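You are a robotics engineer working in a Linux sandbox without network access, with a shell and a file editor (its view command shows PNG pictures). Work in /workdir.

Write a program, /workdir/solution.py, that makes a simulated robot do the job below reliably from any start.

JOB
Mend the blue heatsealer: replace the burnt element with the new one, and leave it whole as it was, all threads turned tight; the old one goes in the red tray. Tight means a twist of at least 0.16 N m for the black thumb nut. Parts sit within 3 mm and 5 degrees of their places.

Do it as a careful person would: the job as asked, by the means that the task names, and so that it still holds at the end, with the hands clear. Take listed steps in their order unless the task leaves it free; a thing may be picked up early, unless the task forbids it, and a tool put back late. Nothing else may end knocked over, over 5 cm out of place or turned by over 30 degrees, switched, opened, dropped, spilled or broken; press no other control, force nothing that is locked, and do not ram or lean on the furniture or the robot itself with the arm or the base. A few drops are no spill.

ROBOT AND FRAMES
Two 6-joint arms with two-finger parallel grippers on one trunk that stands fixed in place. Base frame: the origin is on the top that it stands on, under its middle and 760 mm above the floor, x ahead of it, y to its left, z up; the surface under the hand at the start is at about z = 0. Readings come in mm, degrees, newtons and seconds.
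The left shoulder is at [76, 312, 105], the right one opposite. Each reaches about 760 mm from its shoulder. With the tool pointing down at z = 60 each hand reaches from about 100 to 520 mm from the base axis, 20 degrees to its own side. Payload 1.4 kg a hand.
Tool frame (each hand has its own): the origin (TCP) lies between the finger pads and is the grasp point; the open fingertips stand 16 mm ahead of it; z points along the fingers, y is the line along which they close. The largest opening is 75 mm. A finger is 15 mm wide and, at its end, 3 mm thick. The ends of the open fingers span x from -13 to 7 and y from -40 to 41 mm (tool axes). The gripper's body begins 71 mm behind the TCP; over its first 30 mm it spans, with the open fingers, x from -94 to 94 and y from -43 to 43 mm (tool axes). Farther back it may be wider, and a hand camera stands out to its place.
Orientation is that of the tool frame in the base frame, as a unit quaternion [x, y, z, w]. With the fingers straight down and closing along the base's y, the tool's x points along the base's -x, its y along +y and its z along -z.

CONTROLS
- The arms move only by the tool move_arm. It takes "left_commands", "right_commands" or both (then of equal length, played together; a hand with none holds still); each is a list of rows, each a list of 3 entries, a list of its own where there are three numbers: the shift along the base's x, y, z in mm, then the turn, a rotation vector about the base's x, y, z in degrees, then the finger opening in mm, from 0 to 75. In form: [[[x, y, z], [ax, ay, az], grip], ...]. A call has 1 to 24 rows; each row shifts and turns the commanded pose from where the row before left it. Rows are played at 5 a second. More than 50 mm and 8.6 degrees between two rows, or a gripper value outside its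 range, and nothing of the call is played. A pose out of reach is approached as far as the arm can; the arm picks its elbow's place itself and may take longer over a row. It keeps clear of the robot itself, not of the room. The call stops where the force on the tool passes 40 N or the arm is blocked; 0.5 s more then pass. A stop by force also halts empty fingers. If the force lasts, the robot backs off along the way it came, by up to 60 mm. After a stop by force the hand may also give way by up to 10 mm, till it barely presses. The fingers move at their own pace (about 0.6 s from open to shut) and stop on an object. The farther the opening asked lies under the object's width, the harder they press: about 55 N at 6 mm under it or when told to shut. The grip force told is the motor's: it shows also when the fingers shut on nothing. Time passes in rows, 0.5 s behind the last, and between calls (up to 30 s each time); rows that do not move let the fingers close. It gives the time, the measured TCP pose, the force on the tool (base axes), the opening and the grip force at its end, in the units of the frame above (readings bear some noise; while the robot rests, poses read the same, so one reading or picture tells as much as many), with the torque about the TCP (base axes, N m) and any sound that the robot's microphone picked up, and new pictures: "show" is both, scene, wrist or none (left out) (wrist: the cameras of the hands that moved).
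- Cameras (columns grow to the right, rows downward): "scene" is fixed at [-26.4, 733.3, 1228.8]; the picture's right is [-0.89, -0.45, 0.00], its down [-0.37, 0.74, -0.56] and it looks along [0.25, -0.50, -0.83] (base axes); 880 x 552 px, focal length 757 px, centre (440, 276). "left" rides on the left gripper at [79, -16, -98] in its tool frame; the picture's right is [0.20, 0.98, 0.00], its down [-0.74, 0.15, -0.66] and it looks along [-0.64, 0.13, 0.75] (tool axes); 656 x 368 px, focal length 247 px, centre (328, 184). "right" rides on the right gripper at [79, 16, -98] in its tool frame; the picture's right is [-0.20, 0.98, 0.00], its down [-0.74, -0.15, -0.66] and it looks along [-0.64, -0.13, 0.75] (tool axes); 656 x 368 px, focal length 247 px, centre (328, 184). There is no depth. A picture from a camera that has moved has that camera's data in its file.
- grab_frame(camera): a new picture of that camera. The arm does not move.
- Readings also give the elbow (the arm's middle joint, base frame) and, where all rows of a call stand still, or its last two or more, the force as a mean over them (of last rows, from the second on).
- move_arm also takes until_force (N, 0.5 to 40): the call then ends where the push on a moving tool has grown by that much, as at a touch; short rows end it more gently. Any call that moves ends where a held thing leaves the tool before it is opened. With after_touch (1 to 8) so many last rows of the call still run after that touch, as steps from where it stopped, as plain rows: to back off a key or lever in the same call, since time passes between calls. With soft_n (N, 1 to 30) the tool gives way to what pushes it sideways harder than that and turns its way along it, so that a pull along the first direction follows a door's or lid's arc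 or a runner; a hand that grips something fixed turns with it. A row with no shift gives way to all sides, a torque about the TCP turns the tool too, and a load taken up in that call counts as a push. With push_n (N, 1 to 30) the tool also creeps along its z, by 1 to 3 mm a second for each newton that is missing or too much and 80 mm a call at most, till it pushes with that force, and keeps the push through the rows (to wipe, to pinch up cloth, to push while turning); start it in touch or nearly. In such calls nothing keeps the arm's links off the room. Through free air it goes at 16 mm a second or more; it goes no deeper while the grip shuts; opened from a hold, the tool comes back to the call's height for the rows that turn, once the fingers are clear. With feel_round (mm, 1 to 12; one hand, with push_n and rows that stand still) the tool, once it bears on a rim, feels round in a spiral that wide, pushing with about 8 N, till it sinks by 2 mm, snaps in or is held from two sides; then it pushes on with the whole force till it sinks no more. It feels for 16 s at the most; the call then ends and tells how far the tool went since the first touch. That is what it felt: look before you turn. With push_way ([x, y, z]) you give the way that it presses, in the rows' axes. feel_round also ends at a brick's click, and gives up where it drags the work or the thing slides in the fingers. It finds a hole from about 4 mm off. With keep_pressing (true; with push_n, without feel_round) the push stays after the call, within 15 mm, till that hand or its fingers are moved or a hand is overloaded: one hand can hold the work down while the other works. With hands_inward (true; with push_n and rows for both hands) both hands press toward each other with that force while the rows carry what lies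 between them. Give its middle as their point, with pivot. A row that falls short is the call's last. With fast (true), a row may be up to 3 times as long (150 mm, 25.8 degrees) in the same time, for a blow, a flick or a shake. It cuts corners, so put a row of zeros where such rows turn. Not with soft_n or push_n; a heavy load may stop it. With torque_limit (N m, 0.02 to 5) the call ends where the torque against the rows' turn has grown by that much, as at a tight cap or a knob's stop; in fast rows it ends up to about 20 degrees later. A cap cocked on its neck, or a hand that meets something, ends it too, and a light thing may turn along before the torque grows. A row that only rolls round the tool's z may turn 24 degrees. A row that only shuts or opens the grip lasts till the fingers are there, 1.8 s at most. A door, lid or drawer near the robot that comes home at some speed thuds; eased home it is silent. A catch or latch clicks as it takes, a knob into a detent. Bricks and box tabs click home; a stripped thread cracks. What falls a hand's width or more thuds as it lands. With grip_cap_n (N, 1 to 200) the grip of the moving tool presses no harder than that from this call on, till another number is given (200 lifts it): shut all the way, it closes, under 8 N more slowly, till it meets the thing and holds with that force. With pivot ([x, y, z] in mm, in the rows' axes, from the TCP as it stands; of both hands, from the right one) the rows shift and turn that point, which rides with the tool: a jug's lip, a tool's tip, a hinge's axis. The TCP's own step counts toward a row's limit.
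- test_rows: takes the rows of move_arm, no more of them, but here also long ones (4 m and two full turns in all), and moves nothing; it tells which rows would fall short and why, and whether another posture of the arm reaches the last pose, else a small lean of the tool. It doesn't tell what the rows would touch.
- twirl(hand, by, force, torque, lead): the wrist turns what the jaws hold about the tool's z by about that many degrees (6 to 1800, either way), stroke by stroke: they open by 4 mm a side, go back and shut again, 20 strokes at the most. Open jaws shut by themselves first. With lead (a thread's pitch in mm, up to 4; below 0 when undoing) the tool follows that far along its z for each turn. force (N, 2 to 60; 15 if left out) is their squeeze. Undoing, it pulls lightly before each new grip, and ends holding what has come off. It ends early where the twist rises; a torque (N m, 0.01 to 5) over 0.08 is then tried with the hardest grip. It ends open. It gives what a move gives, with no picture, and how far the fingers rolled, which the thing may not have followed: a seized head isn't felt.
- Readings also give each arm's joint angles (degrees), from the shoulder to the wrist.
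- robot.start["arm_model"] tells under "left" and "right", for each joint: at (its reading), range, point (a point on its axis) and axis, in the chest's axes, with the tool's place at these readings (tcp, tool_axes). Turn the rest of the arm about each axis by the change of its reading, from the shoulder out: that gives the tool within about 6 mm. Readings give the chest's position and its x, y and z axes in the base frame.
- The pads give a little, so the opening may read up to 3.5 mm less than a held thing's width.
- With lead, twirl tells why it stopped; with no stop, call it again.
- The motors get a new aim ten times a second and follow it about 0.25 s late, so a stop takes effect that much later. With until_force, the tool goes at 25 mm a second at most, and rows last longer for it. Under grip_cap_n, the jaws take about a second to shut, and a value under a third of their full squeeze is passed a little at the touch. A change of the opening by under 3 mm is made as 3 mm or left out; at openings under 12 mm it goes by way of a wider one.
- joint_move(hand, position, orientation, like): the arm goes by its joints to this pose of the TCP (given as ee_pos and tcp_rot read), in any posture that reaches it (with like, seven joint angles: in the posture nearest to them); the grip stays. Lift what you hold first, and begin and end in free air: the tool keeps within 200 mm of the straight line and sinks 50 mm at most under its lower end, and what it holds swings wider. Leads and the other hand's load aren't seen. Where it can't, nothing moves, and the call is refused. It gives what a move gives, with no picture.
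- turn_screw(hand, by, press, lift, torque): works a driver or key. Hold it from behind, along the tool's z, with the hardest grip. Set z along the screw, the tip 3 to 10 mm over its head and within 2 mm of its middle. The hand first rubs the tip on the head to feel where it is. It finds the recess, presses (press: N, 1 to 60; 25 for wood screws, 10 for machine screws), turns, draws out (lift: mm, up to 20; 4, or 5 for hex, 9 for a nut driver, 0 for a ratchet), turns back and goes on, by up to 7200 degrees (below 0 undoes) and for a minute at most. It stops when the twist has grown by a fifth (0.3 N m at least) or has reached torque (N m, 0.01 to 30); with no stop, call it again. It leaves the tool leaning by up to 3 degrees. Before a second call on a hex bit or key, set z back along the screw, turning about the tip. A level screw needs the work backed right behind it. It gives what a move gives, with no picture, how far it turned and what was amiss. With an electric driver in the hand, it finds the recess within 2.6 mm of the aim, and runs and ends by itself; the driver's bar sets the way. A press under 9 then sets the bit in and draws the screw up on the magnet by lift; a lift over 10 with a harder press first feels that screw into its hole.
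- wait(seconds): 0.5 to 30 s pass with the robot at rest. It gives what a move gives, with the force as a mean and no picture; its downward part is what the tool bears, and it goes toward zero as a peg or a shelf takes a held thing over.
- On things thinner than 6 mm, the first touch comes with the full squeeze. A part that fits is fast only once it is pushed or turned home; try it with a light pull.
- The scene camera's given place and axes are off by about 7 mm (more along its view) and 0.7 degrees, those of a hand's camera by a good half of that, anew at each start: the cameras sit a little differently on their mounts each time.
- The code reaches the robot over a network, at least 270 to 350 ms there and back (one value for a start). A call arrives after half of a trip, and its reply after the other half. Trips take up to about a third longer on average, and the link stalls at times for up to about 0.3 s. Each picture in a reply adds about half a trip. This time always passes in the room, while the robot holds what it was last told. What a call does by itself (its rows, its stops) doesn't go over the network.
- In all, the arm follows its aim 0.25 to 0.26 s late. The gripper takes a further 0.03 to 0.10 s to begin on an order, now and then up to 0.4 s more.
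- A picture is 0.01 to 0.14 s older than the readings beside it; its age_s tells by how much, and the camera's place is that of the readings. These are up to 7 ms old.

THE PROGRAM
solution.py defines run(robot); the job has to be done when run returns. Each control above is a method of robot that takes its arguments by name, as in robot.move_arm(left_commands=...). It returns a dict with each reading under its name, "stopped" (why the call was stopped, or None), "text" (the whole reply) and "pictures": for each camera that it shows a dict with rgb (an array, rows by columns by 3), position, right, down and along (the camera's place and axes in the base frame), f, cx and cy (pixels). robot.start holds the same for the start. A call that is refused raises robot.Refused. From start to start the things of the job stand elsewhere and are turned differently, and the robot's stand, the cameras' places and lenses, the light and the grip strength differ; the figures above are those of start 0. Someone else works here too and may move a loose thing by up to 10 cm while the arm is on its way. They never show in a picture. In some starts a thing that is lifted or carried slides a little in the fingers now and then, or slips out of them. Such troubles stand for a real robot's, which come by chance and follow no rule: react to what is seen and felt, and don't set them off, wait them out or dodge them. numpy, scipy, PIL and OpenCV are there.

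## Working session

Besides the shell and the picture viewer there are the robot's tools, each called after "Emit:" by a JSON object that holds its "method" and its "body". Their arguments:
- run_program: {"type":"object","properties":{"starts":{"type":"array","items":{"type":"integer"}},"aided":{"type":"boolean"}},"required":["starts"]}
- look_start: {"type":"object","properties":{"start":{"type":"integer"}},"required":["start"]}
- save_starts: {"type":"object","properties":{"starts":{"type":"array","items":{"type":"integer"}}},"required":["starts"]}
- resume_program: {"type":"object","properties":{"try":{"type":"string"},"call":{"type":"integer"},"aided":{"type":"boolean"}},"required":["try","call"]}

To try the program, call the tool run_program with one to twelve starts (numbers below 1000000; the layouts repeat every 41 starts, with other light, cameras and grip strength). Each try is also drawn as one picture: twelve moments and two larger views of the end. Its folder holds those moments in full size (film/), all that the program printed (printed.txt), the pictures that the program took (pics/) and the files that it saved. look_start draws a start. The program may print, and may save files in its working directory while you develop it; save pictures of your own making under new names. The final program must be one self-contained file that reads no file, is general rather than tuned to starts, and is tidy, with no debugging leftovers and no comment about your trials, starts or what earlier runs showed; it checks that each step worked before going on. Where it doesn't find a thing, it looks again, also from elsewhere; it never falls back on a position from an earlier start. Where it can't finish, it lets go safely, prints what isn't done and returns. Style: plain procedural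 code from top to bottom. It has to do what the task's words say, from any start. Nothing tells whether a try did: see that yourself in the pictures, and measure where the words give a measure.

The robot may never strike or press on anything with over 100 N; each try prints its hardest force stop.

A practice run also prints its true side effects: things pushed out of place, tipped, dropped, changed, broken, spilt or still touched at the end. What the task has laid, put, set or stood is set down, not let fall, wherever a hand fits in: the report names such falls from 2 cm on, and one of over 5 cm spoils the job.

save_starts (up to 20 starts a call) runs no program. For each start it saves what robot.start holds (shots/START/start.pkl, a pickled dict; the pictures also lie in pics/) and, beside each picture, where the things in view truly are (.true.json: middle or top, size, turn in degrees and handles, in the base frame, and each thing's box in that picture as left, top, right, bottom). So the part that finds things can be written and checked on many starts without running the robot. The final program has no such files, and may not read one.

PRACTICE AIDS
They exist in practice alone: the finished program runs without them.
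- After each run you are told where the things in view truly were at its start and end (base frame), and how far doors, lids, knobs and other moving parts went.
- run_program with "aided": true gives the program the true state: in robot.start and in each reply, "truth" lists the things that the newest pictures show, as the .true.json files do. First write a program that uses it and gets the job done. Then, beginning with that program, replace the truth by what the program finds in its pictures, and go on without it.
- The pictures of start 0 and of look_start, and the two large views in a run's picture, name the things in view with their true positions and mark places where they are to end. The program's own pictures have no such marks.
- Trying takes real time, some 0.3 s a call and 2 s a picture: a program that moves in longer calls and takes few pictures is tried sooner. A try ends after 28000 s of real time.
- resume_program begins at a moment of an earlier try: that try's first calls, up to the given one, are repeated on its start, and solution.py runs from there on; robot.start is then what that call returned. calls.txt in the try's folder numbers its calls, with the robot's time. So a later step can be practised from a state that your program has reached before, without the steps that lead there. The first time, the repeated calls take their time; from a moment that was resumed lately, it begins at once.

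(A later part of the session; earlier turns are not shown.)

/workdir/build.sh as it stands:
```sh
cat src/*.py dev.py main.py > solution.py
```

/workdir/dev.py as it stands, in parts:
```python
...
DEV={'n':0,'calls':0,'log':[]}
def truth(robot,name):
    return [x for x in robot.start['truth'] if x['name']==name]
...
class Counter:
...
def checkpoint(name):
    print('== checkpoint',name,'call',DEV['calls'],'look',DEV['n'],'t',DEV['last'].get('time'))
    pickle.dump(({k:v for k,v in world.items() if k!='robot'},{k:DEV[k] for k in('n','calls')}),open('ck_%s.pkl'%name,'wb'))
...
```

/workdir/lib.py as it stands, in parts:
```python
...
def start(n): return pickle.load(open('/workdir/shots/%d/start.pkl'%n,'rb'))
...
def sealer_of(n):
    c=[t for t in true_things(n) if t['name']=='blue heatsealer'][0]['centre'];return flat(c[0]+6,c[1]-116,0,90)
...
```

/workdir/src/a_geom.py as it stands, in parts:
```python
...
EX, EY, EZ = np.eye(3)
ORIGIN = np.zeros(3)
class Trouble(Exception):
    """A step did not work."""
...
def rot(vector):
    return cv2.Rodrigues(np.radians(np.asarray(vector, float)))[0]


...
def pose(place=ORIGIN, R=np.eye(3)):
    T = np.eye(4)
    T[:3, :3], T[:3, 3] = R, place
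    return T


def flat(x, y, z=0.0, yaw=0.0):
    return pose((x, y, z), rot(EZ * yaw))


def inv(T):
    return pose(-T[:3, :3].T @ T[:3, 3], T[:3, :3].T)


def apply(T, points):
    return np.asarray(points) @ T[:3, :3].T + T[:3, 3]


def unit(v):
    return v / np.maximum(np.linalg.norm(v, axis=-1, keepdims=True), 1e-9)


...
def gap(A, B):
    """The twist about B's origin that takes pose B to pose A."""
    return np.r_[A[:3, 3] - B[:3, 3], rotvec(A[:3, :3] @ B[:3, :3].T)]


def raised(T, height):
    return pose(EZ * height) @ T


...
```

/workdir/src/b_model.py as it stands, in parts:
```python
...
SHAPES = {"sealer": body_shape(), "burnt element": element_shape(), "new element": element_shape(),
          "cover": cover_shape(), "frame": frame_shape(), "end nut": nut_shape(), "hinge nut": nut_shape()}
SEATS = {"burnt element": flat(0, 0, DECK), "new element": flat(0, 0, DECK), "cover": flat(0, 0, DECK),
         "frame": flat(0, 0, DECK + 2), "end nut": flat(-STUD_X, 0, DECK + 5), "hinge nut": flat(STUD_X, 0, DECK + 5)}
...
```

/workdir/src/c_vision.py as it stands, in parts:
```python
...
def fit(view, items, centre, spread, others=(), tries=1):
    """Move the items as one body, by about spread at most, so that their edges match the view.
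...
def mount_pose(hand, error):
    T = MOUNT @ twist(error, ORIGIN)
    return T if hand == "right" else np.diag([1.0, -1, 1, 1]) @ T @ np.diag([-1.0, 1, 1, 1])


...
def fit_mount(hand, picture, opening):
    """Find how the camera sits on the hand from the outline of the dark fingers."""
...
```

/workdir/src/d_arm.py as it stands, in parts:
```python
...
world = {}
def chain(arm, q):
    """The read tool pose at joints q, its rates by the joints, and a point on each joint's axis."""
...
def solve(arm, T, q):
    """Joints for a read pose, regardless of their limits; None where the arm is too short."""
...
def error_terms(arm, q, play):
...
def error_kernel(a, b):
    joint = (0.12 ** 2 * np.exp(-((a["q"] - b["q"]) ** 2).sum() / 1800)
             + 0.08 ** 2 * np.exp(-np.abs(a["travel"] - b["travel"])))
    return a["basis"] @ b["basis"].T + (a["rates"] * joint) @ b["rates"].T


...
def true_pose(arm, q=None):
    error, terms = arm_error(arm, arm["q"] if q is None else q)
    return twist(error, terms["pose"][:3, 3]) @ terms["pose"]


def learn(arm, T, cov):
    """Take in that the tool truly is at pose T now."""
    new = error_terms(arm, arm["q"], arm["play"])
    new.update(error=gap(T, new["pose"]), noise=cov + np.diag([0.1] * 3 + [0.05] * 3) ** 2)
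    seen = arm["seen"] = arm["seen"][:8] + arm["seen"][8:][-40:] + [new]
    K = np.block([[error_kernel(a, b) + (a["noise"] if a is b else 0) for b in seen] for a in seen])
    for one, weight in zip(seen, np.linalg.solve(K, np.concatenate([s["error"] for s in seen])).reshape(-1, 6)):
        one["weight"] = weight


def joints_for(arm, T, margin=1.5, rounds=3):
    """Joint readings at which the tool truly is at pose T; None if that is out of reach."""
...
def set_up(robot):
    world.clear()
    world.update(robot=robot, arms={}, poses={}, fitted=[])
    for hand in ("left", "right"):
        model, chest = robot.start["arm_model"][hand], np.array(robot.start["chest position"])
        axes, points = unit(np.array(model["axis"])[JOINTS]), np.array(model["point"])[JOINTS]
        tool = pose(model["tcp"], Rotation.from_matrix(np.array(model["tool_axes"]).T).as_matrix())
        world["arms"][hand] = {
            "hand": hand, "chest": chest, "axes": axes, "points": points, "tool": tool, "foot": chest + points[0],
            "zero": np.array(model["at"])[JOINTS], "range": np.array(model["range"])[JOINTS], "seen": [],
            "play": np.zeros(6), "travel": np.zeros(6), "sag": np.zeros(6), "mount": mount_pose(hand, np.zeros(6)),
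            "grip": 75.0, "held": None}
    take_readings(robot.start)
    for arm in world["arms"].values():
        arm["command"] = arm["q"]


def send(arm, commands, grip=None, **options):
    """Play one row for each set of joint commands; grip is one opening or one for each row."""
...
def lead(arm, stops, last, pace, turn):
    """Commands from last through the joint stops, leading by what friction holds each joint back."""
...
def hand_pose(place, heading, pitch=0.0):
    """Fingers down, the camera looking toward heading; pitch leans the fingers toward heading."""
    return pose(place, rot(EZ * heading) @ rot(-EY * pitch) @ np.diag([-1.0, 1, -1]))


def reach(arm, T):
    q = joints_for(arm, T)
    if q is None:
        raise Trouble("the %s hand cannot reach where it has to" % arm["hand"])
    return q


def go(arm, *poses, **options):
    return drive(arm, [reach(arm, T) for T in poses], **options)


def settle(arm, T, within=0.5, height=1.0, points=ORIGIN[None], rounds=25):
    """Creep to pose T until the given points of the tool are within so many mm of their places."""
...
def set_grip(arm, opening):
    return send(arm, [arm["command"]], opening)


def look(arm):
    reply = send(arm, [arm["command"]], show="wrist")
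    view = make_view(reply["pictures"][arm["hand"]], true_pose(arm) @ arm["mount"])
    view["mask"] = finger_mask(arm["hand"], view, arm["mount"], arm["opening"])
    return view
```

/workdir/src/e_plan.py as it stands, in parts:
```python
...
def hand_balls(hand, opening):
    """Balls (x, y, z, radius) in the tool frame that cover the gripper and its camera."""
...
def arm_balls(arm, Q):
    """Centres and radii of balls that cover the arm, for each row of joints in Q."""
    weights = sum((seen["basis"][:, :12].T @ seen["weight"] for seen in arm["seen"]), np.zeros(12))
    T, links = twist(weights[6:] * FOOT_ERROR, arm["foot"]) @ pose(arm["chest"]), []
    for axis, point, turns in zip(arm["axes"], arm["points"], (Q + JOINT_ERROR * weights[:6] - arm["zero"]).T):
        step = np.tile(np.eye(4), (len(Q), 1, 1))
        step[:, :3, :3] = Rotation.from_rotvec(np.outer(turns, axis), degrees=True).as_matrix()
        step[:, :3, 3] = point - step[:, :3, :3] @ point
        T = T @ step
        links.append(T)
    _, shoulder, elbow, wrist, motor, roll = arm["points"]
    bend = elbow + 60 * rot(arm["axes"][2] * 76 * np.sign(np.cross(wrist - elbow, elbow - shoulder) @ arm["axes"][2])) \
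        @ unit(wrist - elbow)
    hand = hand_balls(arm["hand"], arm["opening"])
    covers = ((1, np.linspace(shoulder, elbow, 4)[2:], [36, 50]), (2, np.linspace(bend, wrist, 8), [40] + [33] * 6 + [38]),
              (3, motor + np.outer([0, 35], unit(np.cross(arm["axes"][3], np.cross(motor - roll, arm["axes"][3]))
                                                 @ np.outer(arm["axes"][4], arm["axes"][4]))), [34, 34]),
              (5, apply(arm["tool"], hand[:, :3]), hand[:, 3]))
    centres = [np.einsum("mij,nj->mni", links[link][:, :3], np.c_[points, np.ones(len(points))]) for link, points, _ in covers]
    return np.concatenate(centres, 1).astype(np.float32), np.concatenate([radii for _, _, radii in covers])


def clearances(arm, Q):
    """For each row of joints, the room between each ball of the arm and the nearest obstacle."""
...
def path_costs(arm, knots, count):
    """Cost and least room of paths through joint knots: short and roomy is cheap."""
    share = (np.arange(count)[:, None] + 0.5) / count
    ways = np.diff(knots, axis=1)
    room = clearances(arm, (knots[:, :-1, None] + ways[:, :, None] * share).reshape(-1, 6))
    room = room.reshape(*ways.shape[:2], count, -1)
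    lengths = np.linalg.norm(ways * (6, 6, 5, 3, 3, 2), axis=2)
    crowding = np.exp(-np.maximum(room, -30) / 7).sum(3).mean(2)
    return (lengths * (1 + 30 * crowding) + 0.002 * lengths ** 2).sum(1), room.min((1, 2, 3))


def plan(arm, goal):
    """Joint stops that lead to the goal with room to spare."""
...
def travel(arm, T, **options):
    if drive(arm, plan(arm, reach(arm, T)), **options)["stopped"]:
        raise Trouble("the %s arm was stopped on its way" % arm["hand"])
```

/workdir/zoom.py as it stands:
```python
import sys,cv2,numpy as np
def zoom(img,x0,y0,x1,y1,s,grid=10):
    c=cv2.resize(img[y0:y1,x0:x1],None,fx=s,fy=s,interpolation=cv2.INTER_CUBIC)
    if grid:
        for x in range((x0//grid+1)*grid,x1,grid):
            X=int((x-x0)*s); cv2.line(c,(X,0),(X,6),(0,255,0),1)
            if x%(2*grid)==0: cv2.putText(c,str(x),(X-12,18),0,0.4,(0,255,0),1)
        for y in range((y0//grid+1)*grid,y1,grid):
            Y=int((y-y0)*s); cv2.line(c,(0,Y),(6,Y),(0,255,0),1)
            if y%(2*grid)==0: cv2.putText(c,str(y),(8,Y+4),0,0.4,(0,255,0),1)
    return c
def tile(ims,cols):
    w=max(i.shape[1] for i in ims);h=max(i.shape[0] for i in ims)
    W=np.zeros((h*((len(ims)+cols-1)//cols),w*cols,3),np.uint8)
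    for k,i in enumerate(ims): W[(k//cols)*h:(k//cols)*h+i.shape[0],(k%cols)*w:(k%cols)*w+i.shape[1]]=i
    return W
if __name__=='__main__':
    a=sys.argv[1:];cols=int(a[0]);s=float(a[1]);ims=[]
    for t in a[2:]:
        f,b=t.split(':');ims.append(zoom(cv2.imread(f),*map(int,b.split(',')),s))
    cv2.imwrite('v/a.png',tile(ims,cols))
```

View /workdir/v/a.png

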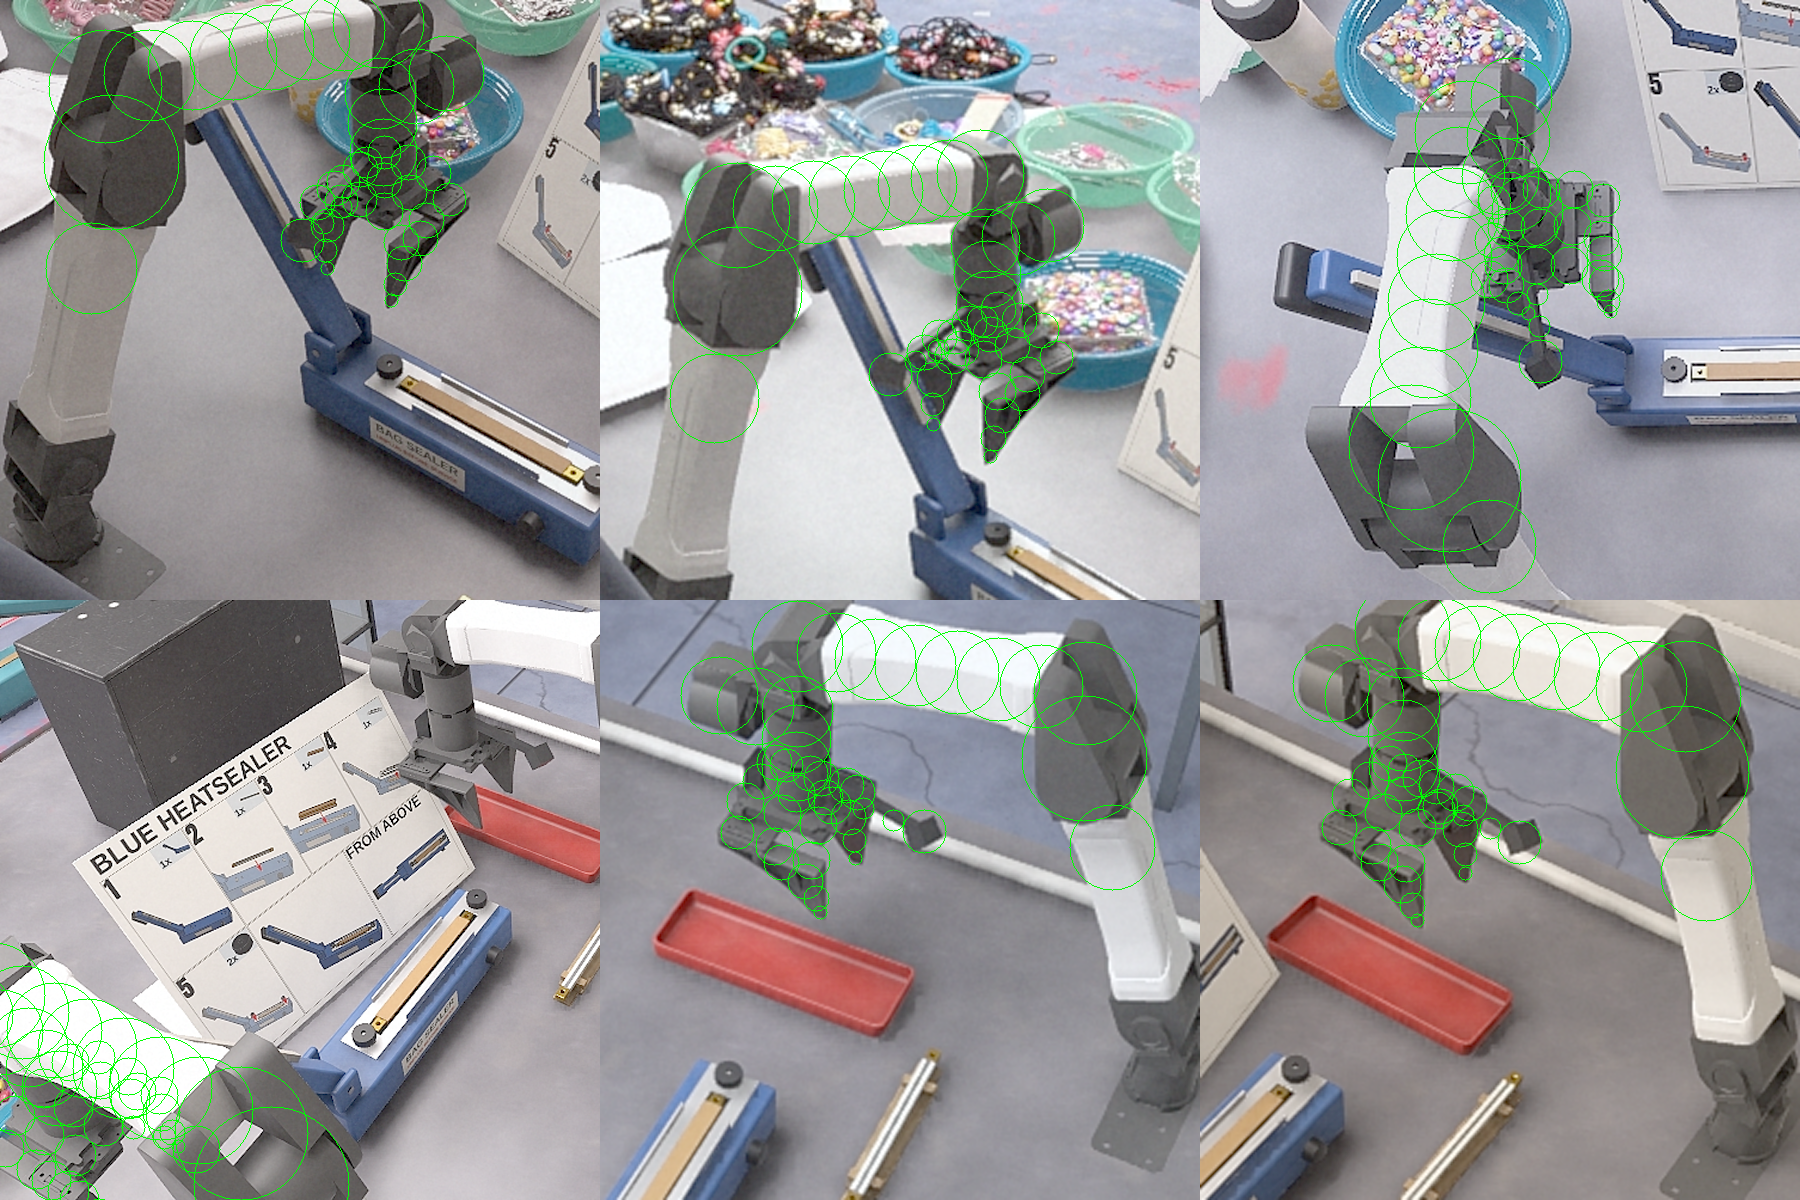

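```bash
cd /workdir && python - <<'EOF'
s=open('src/e_plan.py').read()
a=s.index('    bend = elbow');b=s.index('    centres = [np.einsum')
s=s[:a]+'''    bend = elbow + 60 * rot(-76 * arm["axes"][2]) @ unit(wrist - elbow)
    outward = arm["axes"][4] * np.sign((motor - roll) @ arm["axes"][4])
    hand = hand_balls(arm["hand"], arm["opening"])
    covers = ((1, np.linspace(shoulder, elbow, 4)[2:], [36, 50]),
              (2, np.linspace(bend, wrist, 8), [42] + [33] * 6 + [42]),
              (3, [motor, motor + 35 * outward], [34, 34]),
              (5, apply(arm["tool"], hand[:, :3]), hand[:, 3]))
'''+s[b:]
open('src/e_plan.py','w').write(s)
EOF
cat > src/f_nut.py <<'EOF'
NUT_PITCH, NUT_GRIP, THREAD_LEAD, THREAD_TURNS = 10.0, 23.5, 0.8, 6.0


def nut_hand(base, heading):
    """The hand's pose round a nut whose underside is at base."""
    return hand_pose(base + EZ * NUT_GRIP, heading, NUT_PITCH)


def stroke_span(arm, base):
    """The widest span of headings through which the hand can turn a nut, up to half a turn."""
    offset = base - arm["foot"]
    headings = np.degrees(np.arctan2(offset[1], offset[0])) + np.arange(-110, 111, 10)
    spans, run = [], []
    for heading in headings:
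        stops = [joints_for(arm, raised(nut_hand(base, heading), lift), 3) for lift in (0, 22)]
        roomy = all(q is not None for q in stops) and clearances(arm, np.array(stops))[:, 26:].min() > 11
        run = run + [heading] if roomy else []
        spans += [(run[-19:][0], heading)] if run else []
    low, high = max(spans, key=lambda span: span[1] - span[0] - abs(sum(span) / 2 - headings[11]) / 100, default=(0, 0))
    if high - low < 40:
        raise Trouble("the %s hand has no room to turn the nut" % arm["hand"])
    return low, high


EOF
cat > t7.py <<'EOF'
from lib import *
import time
class R: pass
for n in (0,4,6,8,9,18,27,22):
    r=R();r.start=start(n);set_up(r);S=sealer_of(n);world['poses']['sealer']=S
    L,Rr=world['arms']['left'],world['arms']['right']
    c=clearances(L,L['q'][None])[0];print(n,S[:2,3],'start room',c.min().round(),c.argmin())
    for arm,name in((Rr,'end nut'),(L,'hinge nut')):
        keep=L['q'].copy()
        if arm is Rr: L['q']=joints_for(L,hand_pose((230,400,120),20))
        arm['opening']=36
        base=(S@SEATS[name])[:3,3];t=time.time();lo,hi=stroke_span(arm,base);t1=time.time()-t
        L['q']=keep
        if arm is L:
            t=time.time();g=joints_for(arm,raised(nut_hand(base,(lo+hi)/2),35));st=plan(arm,g)
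            K=np.array([arm['q']]+st);Q=np.concatenate([np.linspace(a,b,6)[:-1] for a,b in zip(K,K[1:])]+[K[-1:]])
            print('   plan %.1fs'%(time.time()-t),clearances(arm,Q).min(1).round(),[chain(arm,q)[0][:3,3].round().tolist() for q in st],K[:,5].round())
        print('  ',name,round(lo),round(hi),'%.1fs'%t1)
    for p in (10,14,18,22):
        print('   pitch',p,[joints_for(Rr,S@hand_pose((x,0,z),0,p),3) is not None for x in(-60,-45,-30) for z in (80,115)],end='')
    print()
EOF
python t7.py
```

```text
0 [400.  38.] start room 74.0 9
   end nut -57 123 0.1s
   plan 1.8s [74. 68. 70. 66. 68. 75. 54. 42. 48. 54. 61. 56. 51. 52. 59. 68. 62. 58. 53. 40. 17.] [[376.0, 553.0, 255.0], [423.0, 421.0, 426.0], [470.0, 279.0, 385.0], [400.0, 152.0, 123.0]] [-36. -23.  -3.  -8.  14.]
   hinge nut -64 46 0.1s
   pitch 10 [True, True, True, False, True, False]   pitch 14 [True, True, True, True, True, True]   pitch 18 [True, True, True, True, True, True]   pitch 22 [True, True, True, True, True, True]
4 [400.  88.] start room -0.0 14
   end nut -31 109 0.1s
   plan 0.0s [11. 10. 10. 12. 14. 17.] [[400.0, 202.0, 123.0]] [12.  5.]
   hinge nut -66 44 0.1s
   pitch 10 [True, False, False, False, False, False]   pitch 14 [True, False, True, False, True, False]   pitch 18 [True, True, True, True, True, False]   pitch 22 [True, True, True, True, True, True]
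6 [350.  38.] start room 7.0 16
   end nut -52 128 0.1s
   plan 1.8s [ 9. 23. 37. 52. 55. 50. 55. 60. 66. 71. 76. 78. 80. 82. 84. 86. 68. 51. 37. 26. 17.] [[468.0, 189.0, 187.0], [438.0, 174.0, 194.0], [421.0, 143.0, 186.0], [350.0, 152.0, 123.0]] [12. 17.  7. 11. 19.]
   hinge nut -67 53 0.1s
   pitch 10 [True, True, True, True, True, True]   pitch 14 [True, True, True, True, True, True]   pitch 18 [True, True, True, True, True, True]   pitch 22 [True, True, True, True, True, True]
8 [350. -62.] start room 9.0 40
   end nut -67 113 0.1s
   plan 1.9s [  9.  22.  34.  42.  49.  56.  59.  60.  49.  43.  49.  42.  50.  64.  90. 119.  79.  66.  71.  54.  17.] [[426.0, 396.0, 162.0], [526.0, 391.0, 205.0], [538.0, 206.0, 430.0], [350.0, 52.0, 123.0]] [  0. -16.  27.  42.  29.]
   hinge nut -71 49 0.1s
   pitch 10 [True, True, True, True, True, True]   pitch 14 [True, True, True, True, True, True]   pitch 18 [True, True, True, True, True, True]   pitch 22 [True, True, True, True, True, True]
9 [350. -62.] start room 7.0 40
   end nut -67 113 0.1s
   plan 1.9s [ 7. 18. 32. 38. 43. 48. 51. 54. 48. 43. 65. 68. 75. 87. 91. 97. 60. 54. 65. 55. 17.] [[484.0, 354.0, 162.0], [623.0, 299.0, 330.0], [558.0, 146.0, 408.0], [350.0, 52.0, 123.0]] [  1. -16.  10.   9.  29.]
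   hinge nut -71 49 0.1s
   pitch 10 [True, True, True, True, True, True]   pitch 14 [True, True, True, True, True, True]   pitch 18 [True, True, True, True, True, True]   pitch 22 [True, True, True, True, True, True]
18 [350. -12.] start room 4.0 38
   end nut -59 121 0.1s
   plan 1.9s [ 4. 27. 54. 53. 57. 70. 70. 72. 74. 77. 80. 80. 79. 79. 79. 79. 84. 78. 53. 33. 17.] [[500.0, 68.0, 294.0], [458.0, 99.0, 240.0], [443.0, 61.0, 214.0], [350.0, 102.0, 123.0]] [13. 31. 16. 18. 24.]
   hinge nut -64 46 0.1s
   pitch 10 [True, True, True, True, True, True]   pitch 14 [True, True, True, True, True, True]   pitch 18 [True, True, True, True, True, True]   pitch 22 [True, True, True, True, True, True]
27 [350. -12.] start room 8.0 38
   end nut -59 121 0.1s
   plan 1.9s [ 6. 26. 43. 54. 53. 59. 60. 62. 64. 66. 68. 72. 76. 81. 84. 77. 62. 50. 41. 31. 17.] [[495.0, 87.0, 267.0], [464.0, 44.0, 233.0], [409.0, 51.0, 176.0], [350.0, 102.0, 123.0]] [12. 21. 25. 32. 24.]
   hinge nut -64 46 0.1s
   pitch 10 [True, True, True, True, True, True]   pitch 14 [True, True, True, True, True, True]   pitch 18 [True, True, True, True, True, True]   pitch 22 [True, True, True, True, True, True]
22 [350.  88.] start room 14.0 19
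   end nut -47 133 0.1s
   plan 1.9s [14. 27. 40. 50. 54. 52. 56. 60. 64. 69. 73. 78. 83. 74. 65. 57. 46. 36. 29. 23. 17.] [[474.0, 249.0, 202.0], [440.0, 204.0, 193.0], [396.0, 197.0, 163.0], [350.0, 202.0, 123.0]] [ 0.  6. -2.  5.  9.]
   hinge nut -69 51 0.1s
   pitch 10 [True, True, True, True, True, False]   pitch 14 [True, True, True, True, True, True]   pitch 18 [True, True, True, True, True, True]   pitch 22 [True, True, True, True, True, True]
```

```bash
cd /workdir && python - <<'EOF'
s=open('src/d_arm.py').read()
s=s.replace('''    for one, weight in zip(seen, np.linalg.solve(K, np.concatenate([s["error"] for s in seen])).reshape(-1, 6)):
        one["weight"] = weight
''','''    arm["inverse"] = np.linalg.inv(K)
    for one, weight in zip(seen, (arm["inverse"] @ np.concatenate([s["error"] for s in seen])).reshape(-1, 6)):
        one["weight"] = weight


def doubt(arm):
    """Standard deviations of the tool's true pose."""
    terms = error_terms(arm, arm["q"], arm["play"])
    known = np.hstack([np.zeros((6, 0))] + [error_kernel(terms, seen) for seen in arm["seen"]])
    return np.sqrt(np.diag(error_kernel(terms, terms) - known @ arm["inverse"] @ known.T))
''')
s=s.replace('''"grip": 75.0, "held": None}''','''"inverse": np.zeros((0, 0)), "grip": 75.0, "held": None}''')
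open('src/d_arm.py','w').write(s)
s=open('src/e_plan.py').read()
s=s.replace('1 + 30 * crowding','1 + 15 * crowding')
open('src/e_plan.py','w').write(s)
EOF
cat > src/e_see.py <<'EOF'
def items_of(names):
    return [(SHAPES[name], world["poses"][name]) for name in names]


def sight_sealer(arm, view):
    """Match the sealer with what is fitted to it, and correct the arm's error and the view by that."""
    tool, unsure = true_pose(arm), doubt(arm)
    spread = np.minimum(1.2 * unsure + np.repeat([1.0, 0.3], 3), np.repeat([12, 3], 3))
    found = fit(view, items_of(["sealer"] + world["fitted"]), tool[:3, 3], spread, tries=1 + int(spread[:3].max() / 3))
    if found["share"] > 0.65 and found["count"] > 60:
        learn(arm, inv(found["move"]) @ tool, found["cov"])
        view["pose"] = true_pose(arm) @ arm["mount"]
    return found


def fit_part(view, name, T, spread, centre=ORIGIN, others=(), tries=1):
    """Match a part near pose T; spread and centre are in its own axes."""
    local = dict(view, pose=inv(T) @ view["pose"])
    found = fit(local, [(SHAPES[name], np.eye(4))], np.array(centre, float), spread,
                [(form, inv(T) @ at) for form, at in items_of(others)], tries)
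    return dict(found, pose=T @ found["move"])


def sight(arm):
    view = look(arm)
    view["sealer"] = sight_sealer(arm, view)
    return view


EOF
cat >> src/f_nut.py <<'EOF'
def swing(arm, base, start, end, grip, turn=20.0, **options):
    """Set the grip, then swing the hand about the nut's axis from one heading to the other."""
    headings = np.linspace(start, end, int(np.ceil(abs(end - start) / turn)) + 1)[1:]
    stops = [arm["q"]] + [reach(arm, nut_hand(base, heading)) for heading in headings]
    return send(arm, [arm["command"]] + lead(arm, stops, arm["command"], 100, 25), grip, fast=True, **options)


def undo_nut(arm, name):
    base = world["poses"][name][:3, 3].copy()
    low, high = stroke_span(arm, base)
    travel(arm, raised(nut_hand(base, (low + high) / 2), 45), grip=34)
    sight(arm)
    go(arm, raised(nut_hand(base, (low + high) / 2), 22))
    sight(arm)
    for start, end in (((low + high) / 2, high), (high, low)):
        swing(arm, base + 22 * EZ, start, end, 34, 12)
        sight(arm)
    go(arm, nut_hand(base, low))
    sight(arm)
    world["fitted"].remove(name)
    turns, rise = 0.0, EZ * THREAD_LEAD * (high - low) / 360
    while turns < THREAD_TURNS + 3:
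        settle(arm, nut_hand(base, low), 1.8, 1.5)
        swing(arm, base + rise / 2, low, high, 14)
        turns, base = turns + (high - low) / 360, base + rise
        NOTE(arm, 'turn %.1f' % turns, nut_hand(base, high))
        if turns > THREAD_TURNS:
            before = true_pose(arm)[2, 3]
            go(arm, raised(nut_hand(base, high), 6), free=False)
            if true_pose(arm)[2, 3] > before + 3:
                arm["held"] = name, inv(nut_hand(base, high)) @ flat(*base)
                return go(arm, raised(nut_hand(base, high), 25))
            go(arm, nut_hand(base, high), free=False)
        swing(arm, base, high, low, 34)
        NOTE(arm, 'back', nut_hand(base, low))
    raise Trouble("the %s does not come off" % name)


EOF
cat >> dev.py <<'EOF'
def NOTE(arm,tag,T=None):
    print('  %s t=%.0f'%(tag,DEV['last']['time']),'' if T is None else gap(true_pose(arm),T).round(1),'F',arm['force'],'M',arm['torque'][2],'o',arm['opening'])
_ss=sight_sealer
def sight_sealer(arm,view):
    d=doubt(arm);f=_ss(arm,view);print('  look %d %s doubt %.1f %.2f'%(view.get('n',0),arm['hand'],d[:3].max(),d[3:].max()),f['twist'].round(1),'share %.2f n %d'%(f['share'],f['count']));return f
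EOF
cat > main.py <<'EOF'
def xt(name):
    return [(t['centre'],t['yaw'],t.get('tilt')) for t in DEV['last'].get('truth',[]) if t['name']==name]
def lower(arm,T,depth=4):
    go(arm,raised(T,8));go(arm,raised(T,2),pace=4)
    go(arm,raised(T,-depth),pace=3,free=False);NOTE(arm,'down',T)
def run(robot):
    robot=Counter(robot);set_up(robot);R=world['arms']['right'];L=world['arms']['left']
    c=truth(robot,'blue heatsealer')[0]['centre'];S=flat(c[0]+6,c[1]-116,0,90);c=S[:3,3]
    world['poses']['sealer']=S;world['fitted']=['burnt element','cover','frame','end nut','hinge nut']
    for n in world['fitted']: world['poses'][n]=S@SEATS[n]
    for a in (L,R):
        a['mount'],sh=fit_mount(a['hand'],robot.start['pictures'][a['hand']],a['opening']);print('mount',gap(a['mount'],mount_pose(a['hand'],np.zeros(6))),sh)
    sight(L)
    travel(L,raised(nut_hand((S@SEATS['hinge nut'])[:3,3],-10),70),pace=20);sight(L)
    undo_nut(L,'hinge nut');sight(L);print(xt('black thumb nut'))
    travel(L,hand_pose((200,330,60),0,10));sight(L)
    checkpoint('left')
    travel(R,hand_pose((c[0]-90,c[1]-130,170),30,15));sight(R)
    undo_nut(R,'end nut');sight(R);print(xt('black thumb nut'))
    P=np.array([c[0]-10,c[1]-195,0])
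    travel(R,raised(nut_hand(P,20),30));sight(R);lower(R,nut_hand(P,20));set_grip(R,40);go(R,raised(nut_hand(P,20),30));sight(R)
    R['held']=None;print(xt('black thumb nut'))
    checkpoint('nuts')
EOF
sh build.sh
```

```text
(no output)
```

Emit:
{"method": "run_program", "body": {"starts": [8,0,4], "aided": true}}

```text
start 8: the program ran to its end; ended at 286 s after 126 calls; force stops 0; side effects: clamp nut is still touched; picture: runs/012_start8/film.png
truly, at the start (base frame, mm): element middle [210.0, -230.0, 18.0], turned -90.0 degrees; brown element cover middle [350.0, -62.0, 65.0], turned -90.0 degrees; clamp frame middle [350.0, -62.0, 68.0], turned -90.0 degrees; black thumb nut middle [350.0, 52.0, 73.0], turned -90.0 degrees; black thumb nut middle [350.0, -176.0, 73.0], turned -90.0 degrees; burnt element middle [350.0, -62.0, 64.0], turned -90.0 degrees; scrap tray top [390.0, -370.0, 4.0], turned 0.0 degrees; red tray middle [390.0, -370.0, 11.0], turned 0.0 degrees; leaflet middle [542.0, -80.0, 133.0], turned -97.0 degrees; blue heatsealer middle [344.0, 54.0, 167.0], turned -90.0 degrees; bead basin middle [726.0, 306.0, 36.0], turned -84.0 degrees; bag of mixed beads middle [726.0, 306.0, 20.0], turned 90.0 degrees; bag of mixed beads middle [737.0, 324.0, 55.0], turned 140.0 degrees; cream flask middle [722.0, 472.0, 73.0], turned 90.0 degrees; filled white mailer middle [377.0, 741.0, 23.0], turned 90.0 degrees
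truly, at the end (base frame, mm): element middle [210.0, -230.0, 18.0], turned -90.0 degrees; brown element cover middle [350.0, -62.0, 65.0], turned -90.0 degrees; clamp frame middle [350.0, -62.0, 68.0], turned -90.0 degrees; black thumb nut middle [138.0, 291.0, 103.0], turned -6.0 degrees; black thumb nut middle [341.0, -256.0, 8.0], turned -3.0 degrees; burnt element middle [350.0, -62.0, 64.0], turned -90.0 degrees; scrap tray top [390.0, -370.0, 4.0], turned 0.0 degrees; red tray middle [390.0, -370.0, 11.0], turned 0.0 degrees; leaflet middle [542.0, -80.0, 133.0], turned -97.0 degrees; blue heatsealer middle [344.0, 53.0, 167.0], turned -90.0 degrees
rn 0.5 t=183 [-0.9 -0.4 -0.5 -0.1  0.  -0.1] F [-3.2 -0.3  1. ] M -0.04 o 24.6
  back t=186 [ 2.2  1.5  1.6  0.4 -0.3  0.3] F [ 0.6 -0.1 -0.2] M 0.01 o 34.4
  turn 1.0 t=191 [-0.6 -0.8  0.6 -0.  -0.1 -0.3] F [-2.7  0.   3.7] M -0.04 o 24.6
  back t=194 [ 2.1  1.2  1.2  0.1 -0.4  0.2] F [0.7 0.4 0.8] M 0.06 o 34.4
  turn 1.5 t=198 [-1.  -0.7 -0.1 -0.  -0.1 -0.2] F [-1.4 -1.2  3.1] M -0.05 o 24.6
  back t=201 [ 1.5  0.8  0.6  0.1 -0.1  0.3] F [ 0.1 -1.2 -0.1] M 0.03 o 34.4
  turn 2.0 t=204 [-0.9 -0.3 -0.1 -0.3 -0.1 -0.3] F [-1.2 -0.1  3.3] M -0.06 o 24.6
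  back t=208 [ 1.4  1.   0.9  0.2 -0.2  0.4] F [ 0.3 -0.1 -0.2] M 0.02 o 34.4
  turn 2.5 t=211 [-0.5 -1.1  0.6 -0.2 -0.1 -0.3] F [-1.9 -2.5  3.1] M -0.04 o 24.6
  back t=214 [-0.2  1.1  0.1  0.1  0.1  0.4] F [-0.8  0.1 -0.8] M 0.01 o 34.4
  turn 3.0 t=217 [ 0.  -2.2 -0.4 -0.5 -0.2 -0.4] F [-1.4 -0.3  2.8] M -0.06 o 24.6
  back t=221 [ 0.6  1.5  0.5  0.1 -0.   0.3] F [-0.4 -0.6  0.2] M 0.02 o 34.4
  turn 3.5 t=224 [-0.1 -1.3  0.1 -0.7 -0.2 -0.4] F [-0.6  0.   2.5] M -0.04 o 24.6
  back t=227 [-3.  -0.5 -1.4  0.   0.6  0.3] F [-0.4  0.1 -0.4] M 0.04 o 34.4
  turn 4.0 t=231 [-0.3 -1.2 -0.5 -0.3 -0.1 -0.4] F [-1.7 -0.8  0.1] M -0.07 o 24.6
  back t=234 [ 1.5  1.4  0.3  0.1 -0.3  0.5] F [ 0.   0.6 -0.3] M 0.02 o 34.6
  turn 4.5 t=239 [-0.7 -0.7  0.  -0.1 -0.1 -0.1] F [-3.2 -0.8  4. ] M -0.05 o 24.6
  back t=242 [ 1.4  1.1  0.   0.1 -0.   0.3] F [ 0.6  1.  -0.7] M 0.01 o 34.4
  turn 5.0 t=245 [-0.2 -1.5 -0.6 -0.5 -0.1 -0.5] F [-2.  -0.9  2.3] M -0.02 o 24.6
  back t=248 [0.2 0.9 0.3 0.1 0.3 0.3] F [-0.8 -0.5 -1. ] M 0.02 o 34.4
  turn 5.5 t=251 [-0.4 -1.5 -0.1 -0.5 -0.2 -0.3] F [-1.9 -0.7  2.6] M -0.02 o 24.6
  back t=254 [ 1.   1.4  0.6  0.2 -0.1  0.3] F [-0.6 -0.7 -1.3] M 0.0 o 34.4
  turn 6.0 t=258 [-0.3 -1.8 -0.1 -0.6 -0.2 -0. ] F [-0.9 -0.5  0.8] M -0.03 o 24.6
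  back t=261 [ 1.4  1.3  0.4 -0.  -0.2  0.3] F [0.2 0.6 1.3] M 0.0 o 34.4
  turn 6.5 t=266 [-0.2 -0.2  0.5 -0.2 -0.2 -0.1] F [ 0.5 -0.1  4.9] M -0.04 o 24.6
  look 16 right doubt 0.9 0.26 [ 0.6  0.1 -0.  -0.2  0.3  0.1] share 0.81 n 261
[([138.0, 291.0, 103.0], -6.0, 10), ([350.0, -176.0, 102.0], 90.0, 0)]
  look 17 right doubt 2.3 0.44 [ 0.3 -2.5  0.7 -0.  -0.1  0.1] share 0.97 n 273
  down t=282 [-0.   0.8  0.8  0.1  0.  -0. ] F [-0.1  0.5  9. ] M -0.01 o 24.6
  look 18 right doubt 1.1 0.27 [ 0.2 -0.3  0.4 -0.1 -0.1  0.1] share 0.98 n 259
[([138.0, 291.0, 103.0], -6.0, 10), ([341.0, -256.0, 8.0], -3.0, 0)]
== checkpoint nuts call 126 look 18 t 285.2

start 0: the program ran to its end; ended at 296 s after 135 calls; force stops 0; side effects: clamp nut is still touched; picture: runs/012_start0/film.png
truly, at the start (base frame, mm): element middle [260.0, -130.0, 18.0], turned -90.0 degrees; brown element cover middle [400.0, 38.0, 65.0], turned -90.0 degrees; clamp frame middle [400.0, 38.0, 68.0], turned -90.0 degrees; black thumb nut middle [400.0, 152.0, 73.0], turned -90.0 degrees; black thumb nut middle [400.0, -76.0, 73.0], turned -90.0 degrees; burnt element middle [400.0, 38.0, 64.0], turned -90.0 degrees; scrap tray top [440.0, -270.0, 4.0], turned 0.0 degrees; red tray middle [440.0, -270.0, 11.0], turned 0.0 degrees; blue heatsealer middle [394.0, 154.0, 167.0], turned -90.0 degrees; filled white mailer middle [427.0, 841.0, 23.0], turned 90.0 degrees
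truly, at the end (base frame, mm): element middle [260.0, -130.0, 18.0], turned -90.0 degrees; brown element cover middle [400.0, 38.0, 65.0], turned -90.0 degrees; clamp frame middle [400.0, 38.0, 68.0], turned -90.0 degrees; black thumb nut middle [219.0, 315.0, 68.0], turned -96.0 degrees; black thumb nut middle [389.0, -157.0, 8.0], turned -25.0 degrees; burnt element middle [400.0, 38.0, 64.0], turned -90.0 degrees; scrap tray top [440.0, -270.0, 4.0], turned 0.0 degrees; red tray middle [440.0, -270.0, 11.0], turned 0.0 degrees; blue heatsealer middle [394.0, 153.0, 167.0], turned -90.0 degrees; leaflet middle [738.0, 10.0, 133.0], turned -96.0 degrees
n 0.5 t=178 [-0.   0.1  0.3  0.3  0.2 -0.3] F [-1.4 -0.7 -0.1] M -0.05 o 24.6
  back t=181 [ 1.3 -0.1 -3.5 -0.1  0.1  0.1] F [-1.4 -1.  -0.6] M -0.03 o 33.6
  turn 1.0 t=186 [-0.4  0.2 -0.8  0.2  0.2 -0.4] F [-1.4 -1.4 -3.3] M -0.02 o 24.6
  back t=189 [ 0.6  0.3 -1.5 -0.   0.1  0.1] F [0.5 0.1 0.2] M 0.01 o 34.7
  turn 1.5 t=193 [-0.2 -0.3 -0.5  0.2  0.2 -0.2] F [ 0.1 -0.7 -0.9] M -0.05 o 24.6
  back t=196 [ 0.2  0.4 -1.8  0.   0.2  0.4] F [-0.3  0.5 -0.5] M 0.03 o 34.7
  turn 2.0 t=203 [-0.3  0.  -0.9  0.4  0.2 -0.3] F [ 0.6 -0.7  0.2] M -0.04 o 24.6
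  back t=206 [-0.8 -0.3 -2.2 -0.1  0.3  0.3] F [-0.7  0.4 -0.4] M 0.02 o 34.7
  turn 2.5 t=211 [-0.2 -0.2  0.2  0.5  0.2 -0.6] F [-1.2 -0.4  0.3] M -0.05 o 24.6
  back t=214 [-0.1 -0.  -0.4 -0.2  0.2  0.4] F [-0.7 -0.4 -1.5] M 0.03 o 34.7
  turn 3.0 t=217 [-0.3  0.3  0.4  0.3  0.1 -0.3] F [ 0.  -1.2 -1.2] M -0.05 o 24.4
  back t=220 [ 0.1 -1.1 -2.2 -0.3  0.2  0. ] F [-0.5 -1.2 -0.5] M -0.04 o 34.4
  turn 3.5 t=224 [-0.4 -0.2  0.1  0.3  0.1 -0.2] F [-0.5 -0.4  0.1] M -0.05 o 24.4
  back t=227 [-0.9 -0.1 -2.9 -0.2  0.5  0.4] F [ 1.3 -1.  -1. ] M 0.01 o 34.4
  turn 4.0 t=234 [-0.3  0.7  1.4  0.5 -0.1 -0.5] F [0.9 0.5 1.2] M -0.01 o 24.4
  back t=237 [ 0.3  0.3 -3.8 -0.1  0.4  0.3] F [-1.5 -0.8 -0.6] M -0.01 o 34.2
  turn 4.5 t=243 [-0.1 -0.1 -0.3  0.2  0.2 -0.4] F [-0.8 -0.2  0.3] M -0.08 o 24.4
  back t=246 [-0.7  0.6 -0.4  0.1  0.4  0.4] F [-1.6 -0.8 -0.4] M 0.02 o 34.2
  turn 5.0 t=249 [ 0.2 -0.4  0.7  0.4 -0.  -0.4] F [-0.2  0.4 -0.4] M -0.06 o 24.1
  back t=253 [-0.8  0.1 -3.3 -0.4  0.6  0.3] F [-0.6 -0.6 -0.9] M 0.0 o 34.2
  turn 5.5 t=260 [ 0.   0.2  0.8  0.3  0.2 -0.6] F [-1.7 -0.3 -0.1] M -0.01 o 24.1
  back t=263 [ 0.4  0.2 -4.1 -0.1  0.4  0.4] F [-0.9 -0.9 -0.9] M -0.01 o 34.2
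  turn 6.0 t=270 [-0.4 -0.  -0.1  0.3  0.1 -0.5] F [-1.6 -1.  -0.3] M -0.06 o 24.1
  back t=272 [ 1.   1.  -0.4  0.2 -0.1  0.3] F [1.2 0.1 0.7] M 0.0 o 34.2
  turn 6.5 t=276 [ 0.4  0.2  1.4  0.  -0.2 -0.1] F [-1.3  0.2 -0.8] M 0.02 o 24.1
  look 16 right doubt 1.2 0.28 [ 0.3  0.5 -0.4 -0.2  0.3  0.1] share 0.77 n 254
[([219.0, 315.0, 68.0], -96.0, 3), ([400.0, -75.0, 102.0], 78.0, 0)]
  look 17 right doubt 2.5 0.43 [-1.5 -0.8 -0.2 -0.1  0.1  0.1] share 0.87 n 230
  down t=292 [-0.8  0.2  0.2 -0.1  0.1  0.3] F [0.4 1.4 5.9] M -0.01 o 24.1
  look 18 right doubt 1.1 0.24 [ 0.4  0.1  0.5 -0.2  0.   0. ] share 0.80 n 193
[([219.0, 315.0, 68.0], -96.0, 3), ([389.0, -157.0, 8.0], -25.0, 0)]
== checkpoint nuts call 135 look 18 t 295.2

start 4: the program crashed; ended at 161 s after 81 calls; force stops 0; side effects: none; picture: runs/012_start4/film.png
truly, at the start (base frame, mm): element middle [260.0, -80.0, 18.0], turned -90.0 degrees; brown element cover middle [400.0, 88.0, 65.0], turned -90.0 degrees; clamp frame middle [400.0, 88.0, 68.0], turned -90.0 degrees; black thumb nut middle [400.0, 202.0, 73.0], turned -90.0 degrees; black thumb nut middle [400.0, -26.0, 73.0], turned -90.0 degrees; burnt element middle [400.0, 88.0, 64.0], turned -90.0 degrees; scrap tray top [440.0, -220.0, 4.0], turned 0.0 degrees; blue heatsealer middle [394.0, 204.0, 167.0], turned -90.0 degrees; red tray middle [440.0, -220.0, 11.0], turned 0.0 degrees; leaflet middle [732.0, 31.0, 133.0], turned -102.0 degrees
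truly, at the end (base frame, mm): element middle [260.0, -80.0, 18.0], turned -90.0 degrees; brown element cover middle [400.0, 88.0, 65.0], turned -90.0 degrees; clamp frame middle [400.0, 88.0, 68.0], turned -90.0 degrees; black thumb nut middle [275.0, 316.0, 8.0], turned -10.0 degrees; black thumb nut middle [400.0, -26.0, 73.0], turned -90.0 degrees; burnt element middle [400.0, 88.0, 64.0], turned -90.0 degrees; scrap tray top [440.0, -220.0, 4.0], turned 0.0 degrees; red tray middle [440.0, -220.0, 11.0], turned 0.0 degrees; blue heatsealer middle [394.0, 204.0, 167.0], turned -90.0 degrees
 t=85 [-0.1 -0.5 -0.9 -0.3  0.1 -0.3] F [-0.8  1.7  1. ] M -0.03 o 24.6
  back t=88 [ 0.3 -0.6  0.3  0.1 -0.3  0.2] F [0.5 0.7 0.1] M 0.01 o 34.7
  turn 4.3 t=90 [ 0.4  0.   0.6 -0.  -0.3 -0.4] F [0.7 0.5 1.8] M -0.04 o 24.6
  back t=92 [ 0.6 -0.4 -0.7 -0.1 -0.2  0.2] F [ 0.1  0.4 -1.1] M 0.03 o 33.8
  turn 4.6 t=95 [ 0.5  0.  -0.6  0.1 -0.3 -0.3] F [0.8 0.3 0.9] M -0.06 o 24.2
  back t=98 [-2.1  0.4 -0.8  0.   0.4 -0. ] F [ 0.4 -0.2  0.4] M -0.01 o 34.1
  turn 4.9 t=101 [-0.7 -1.1 -0.3 -0.1  0.  -0.3] F [-0.8  1.2  1.4] M -0.04 o 24.6
  back t=104 [-0.8 -0.5  0.6 -0.2 -0.   0.3] F [-0.4 -0.7  0.3] M 0.01 o 34.6
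  turn 5.2 t=106 [ 0.2 -0.2  0.8  0.3 -0.4 -0.5] F [ 3.4 -1.   0.8] M -0.05 o 24.6
  back t=108 [-1.  -0.6  0.2  0.  -0.2  0. ] F [ 0.5 -0.1  0.8] M 0.05 o 33.8
  turn 5.5 t=111 [ 0.  -0.1  0.1  0.2 -0.3 -0.4] F [0.2 0.1 4.3] M -0.06 o 24.2
  back t=113 [-1.   0.5  0.4  0.3 -0.1  0.2] F [-0.7  0.4 -0.9] M -0.01 o 34.1
  turn 5.8 t=116 [-0.4 -0.5  0.3 -0.1 -0.1 -0.4] F [-1.9  0.4  4.5] M -0.03 o 24.6
  back t=118 [-1.8  0.3 -0.3  0.1  0.1  0.2] F [-1.5  0.8 -0.1] M 0.02 o 34.7
  turn 6.1 t=122 [-0.8 -1.3 -0.1  0.1 -0.  -0.4] F [ 0.4 -0.3  3.9] M -0.03 o 24.6
  back t=126 [-2.1 -0.  -1.3  0.1  0.1  0.2] F [-0.3  0.6 -0.3] M 0.01 o 33.8
  turn 6.4 t=132 [-0.1 -0.9 -0.9  0.1 -0.1 -0.4] F [ 0.6 -1.3  2. ] M -0.02 o 24.2
  back t=137 [-3.4 -1.  -1.6  0.3  0.3  0.1] F [-0.3  0.4 -0.7] M 0.02 o 34.2
  turn 6.7 t=141 [ 1.   0.3  0.7  0.5 -0.5 -0. ] F [1.8 1.  4.1] M -0.05 o 24.3
  back t=146 [-3.2  0.5 -4.1  0.2  0.4  0.1] F [ 0.5 -0.6  0. ] M 0.01 o 34.4
  turn 7.0 t=153 [-0.2 -1.2 -1.1 -0.1  0.  -0.3] F [ 0.7 -0.1  2. ] M -0.05 o 24.8
  look 8 left doubt 1.0 0.25 [-0.  -0.4  0.1  0.  -0.   0. ] share 0.95 n 227
[([398.0, 203.0, 102.0], -77.0, 1), ([400.0, -26.0, 73.0], -90.0, 0)]
   [call 81 move_arm stopped: stopped in row 13 (left hand): the held thing left the tool; the commanded pose is now the measured one]
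Traceback (most recent call last):
  File "solution.py", line 836, in run
    travel(L,hand_pose((200,330,60),0,10));sight(L)
    ~~~~~~^^^^^^^^^^^^^^^^^^^^^^^^^^^^^^^^
  File "solution.py", line 685, in travel
    raise Trouble("the %s arm was stopped on its way" % arm["hand"])
<run_path>.Trouble: the left arm was stopped on its way
```

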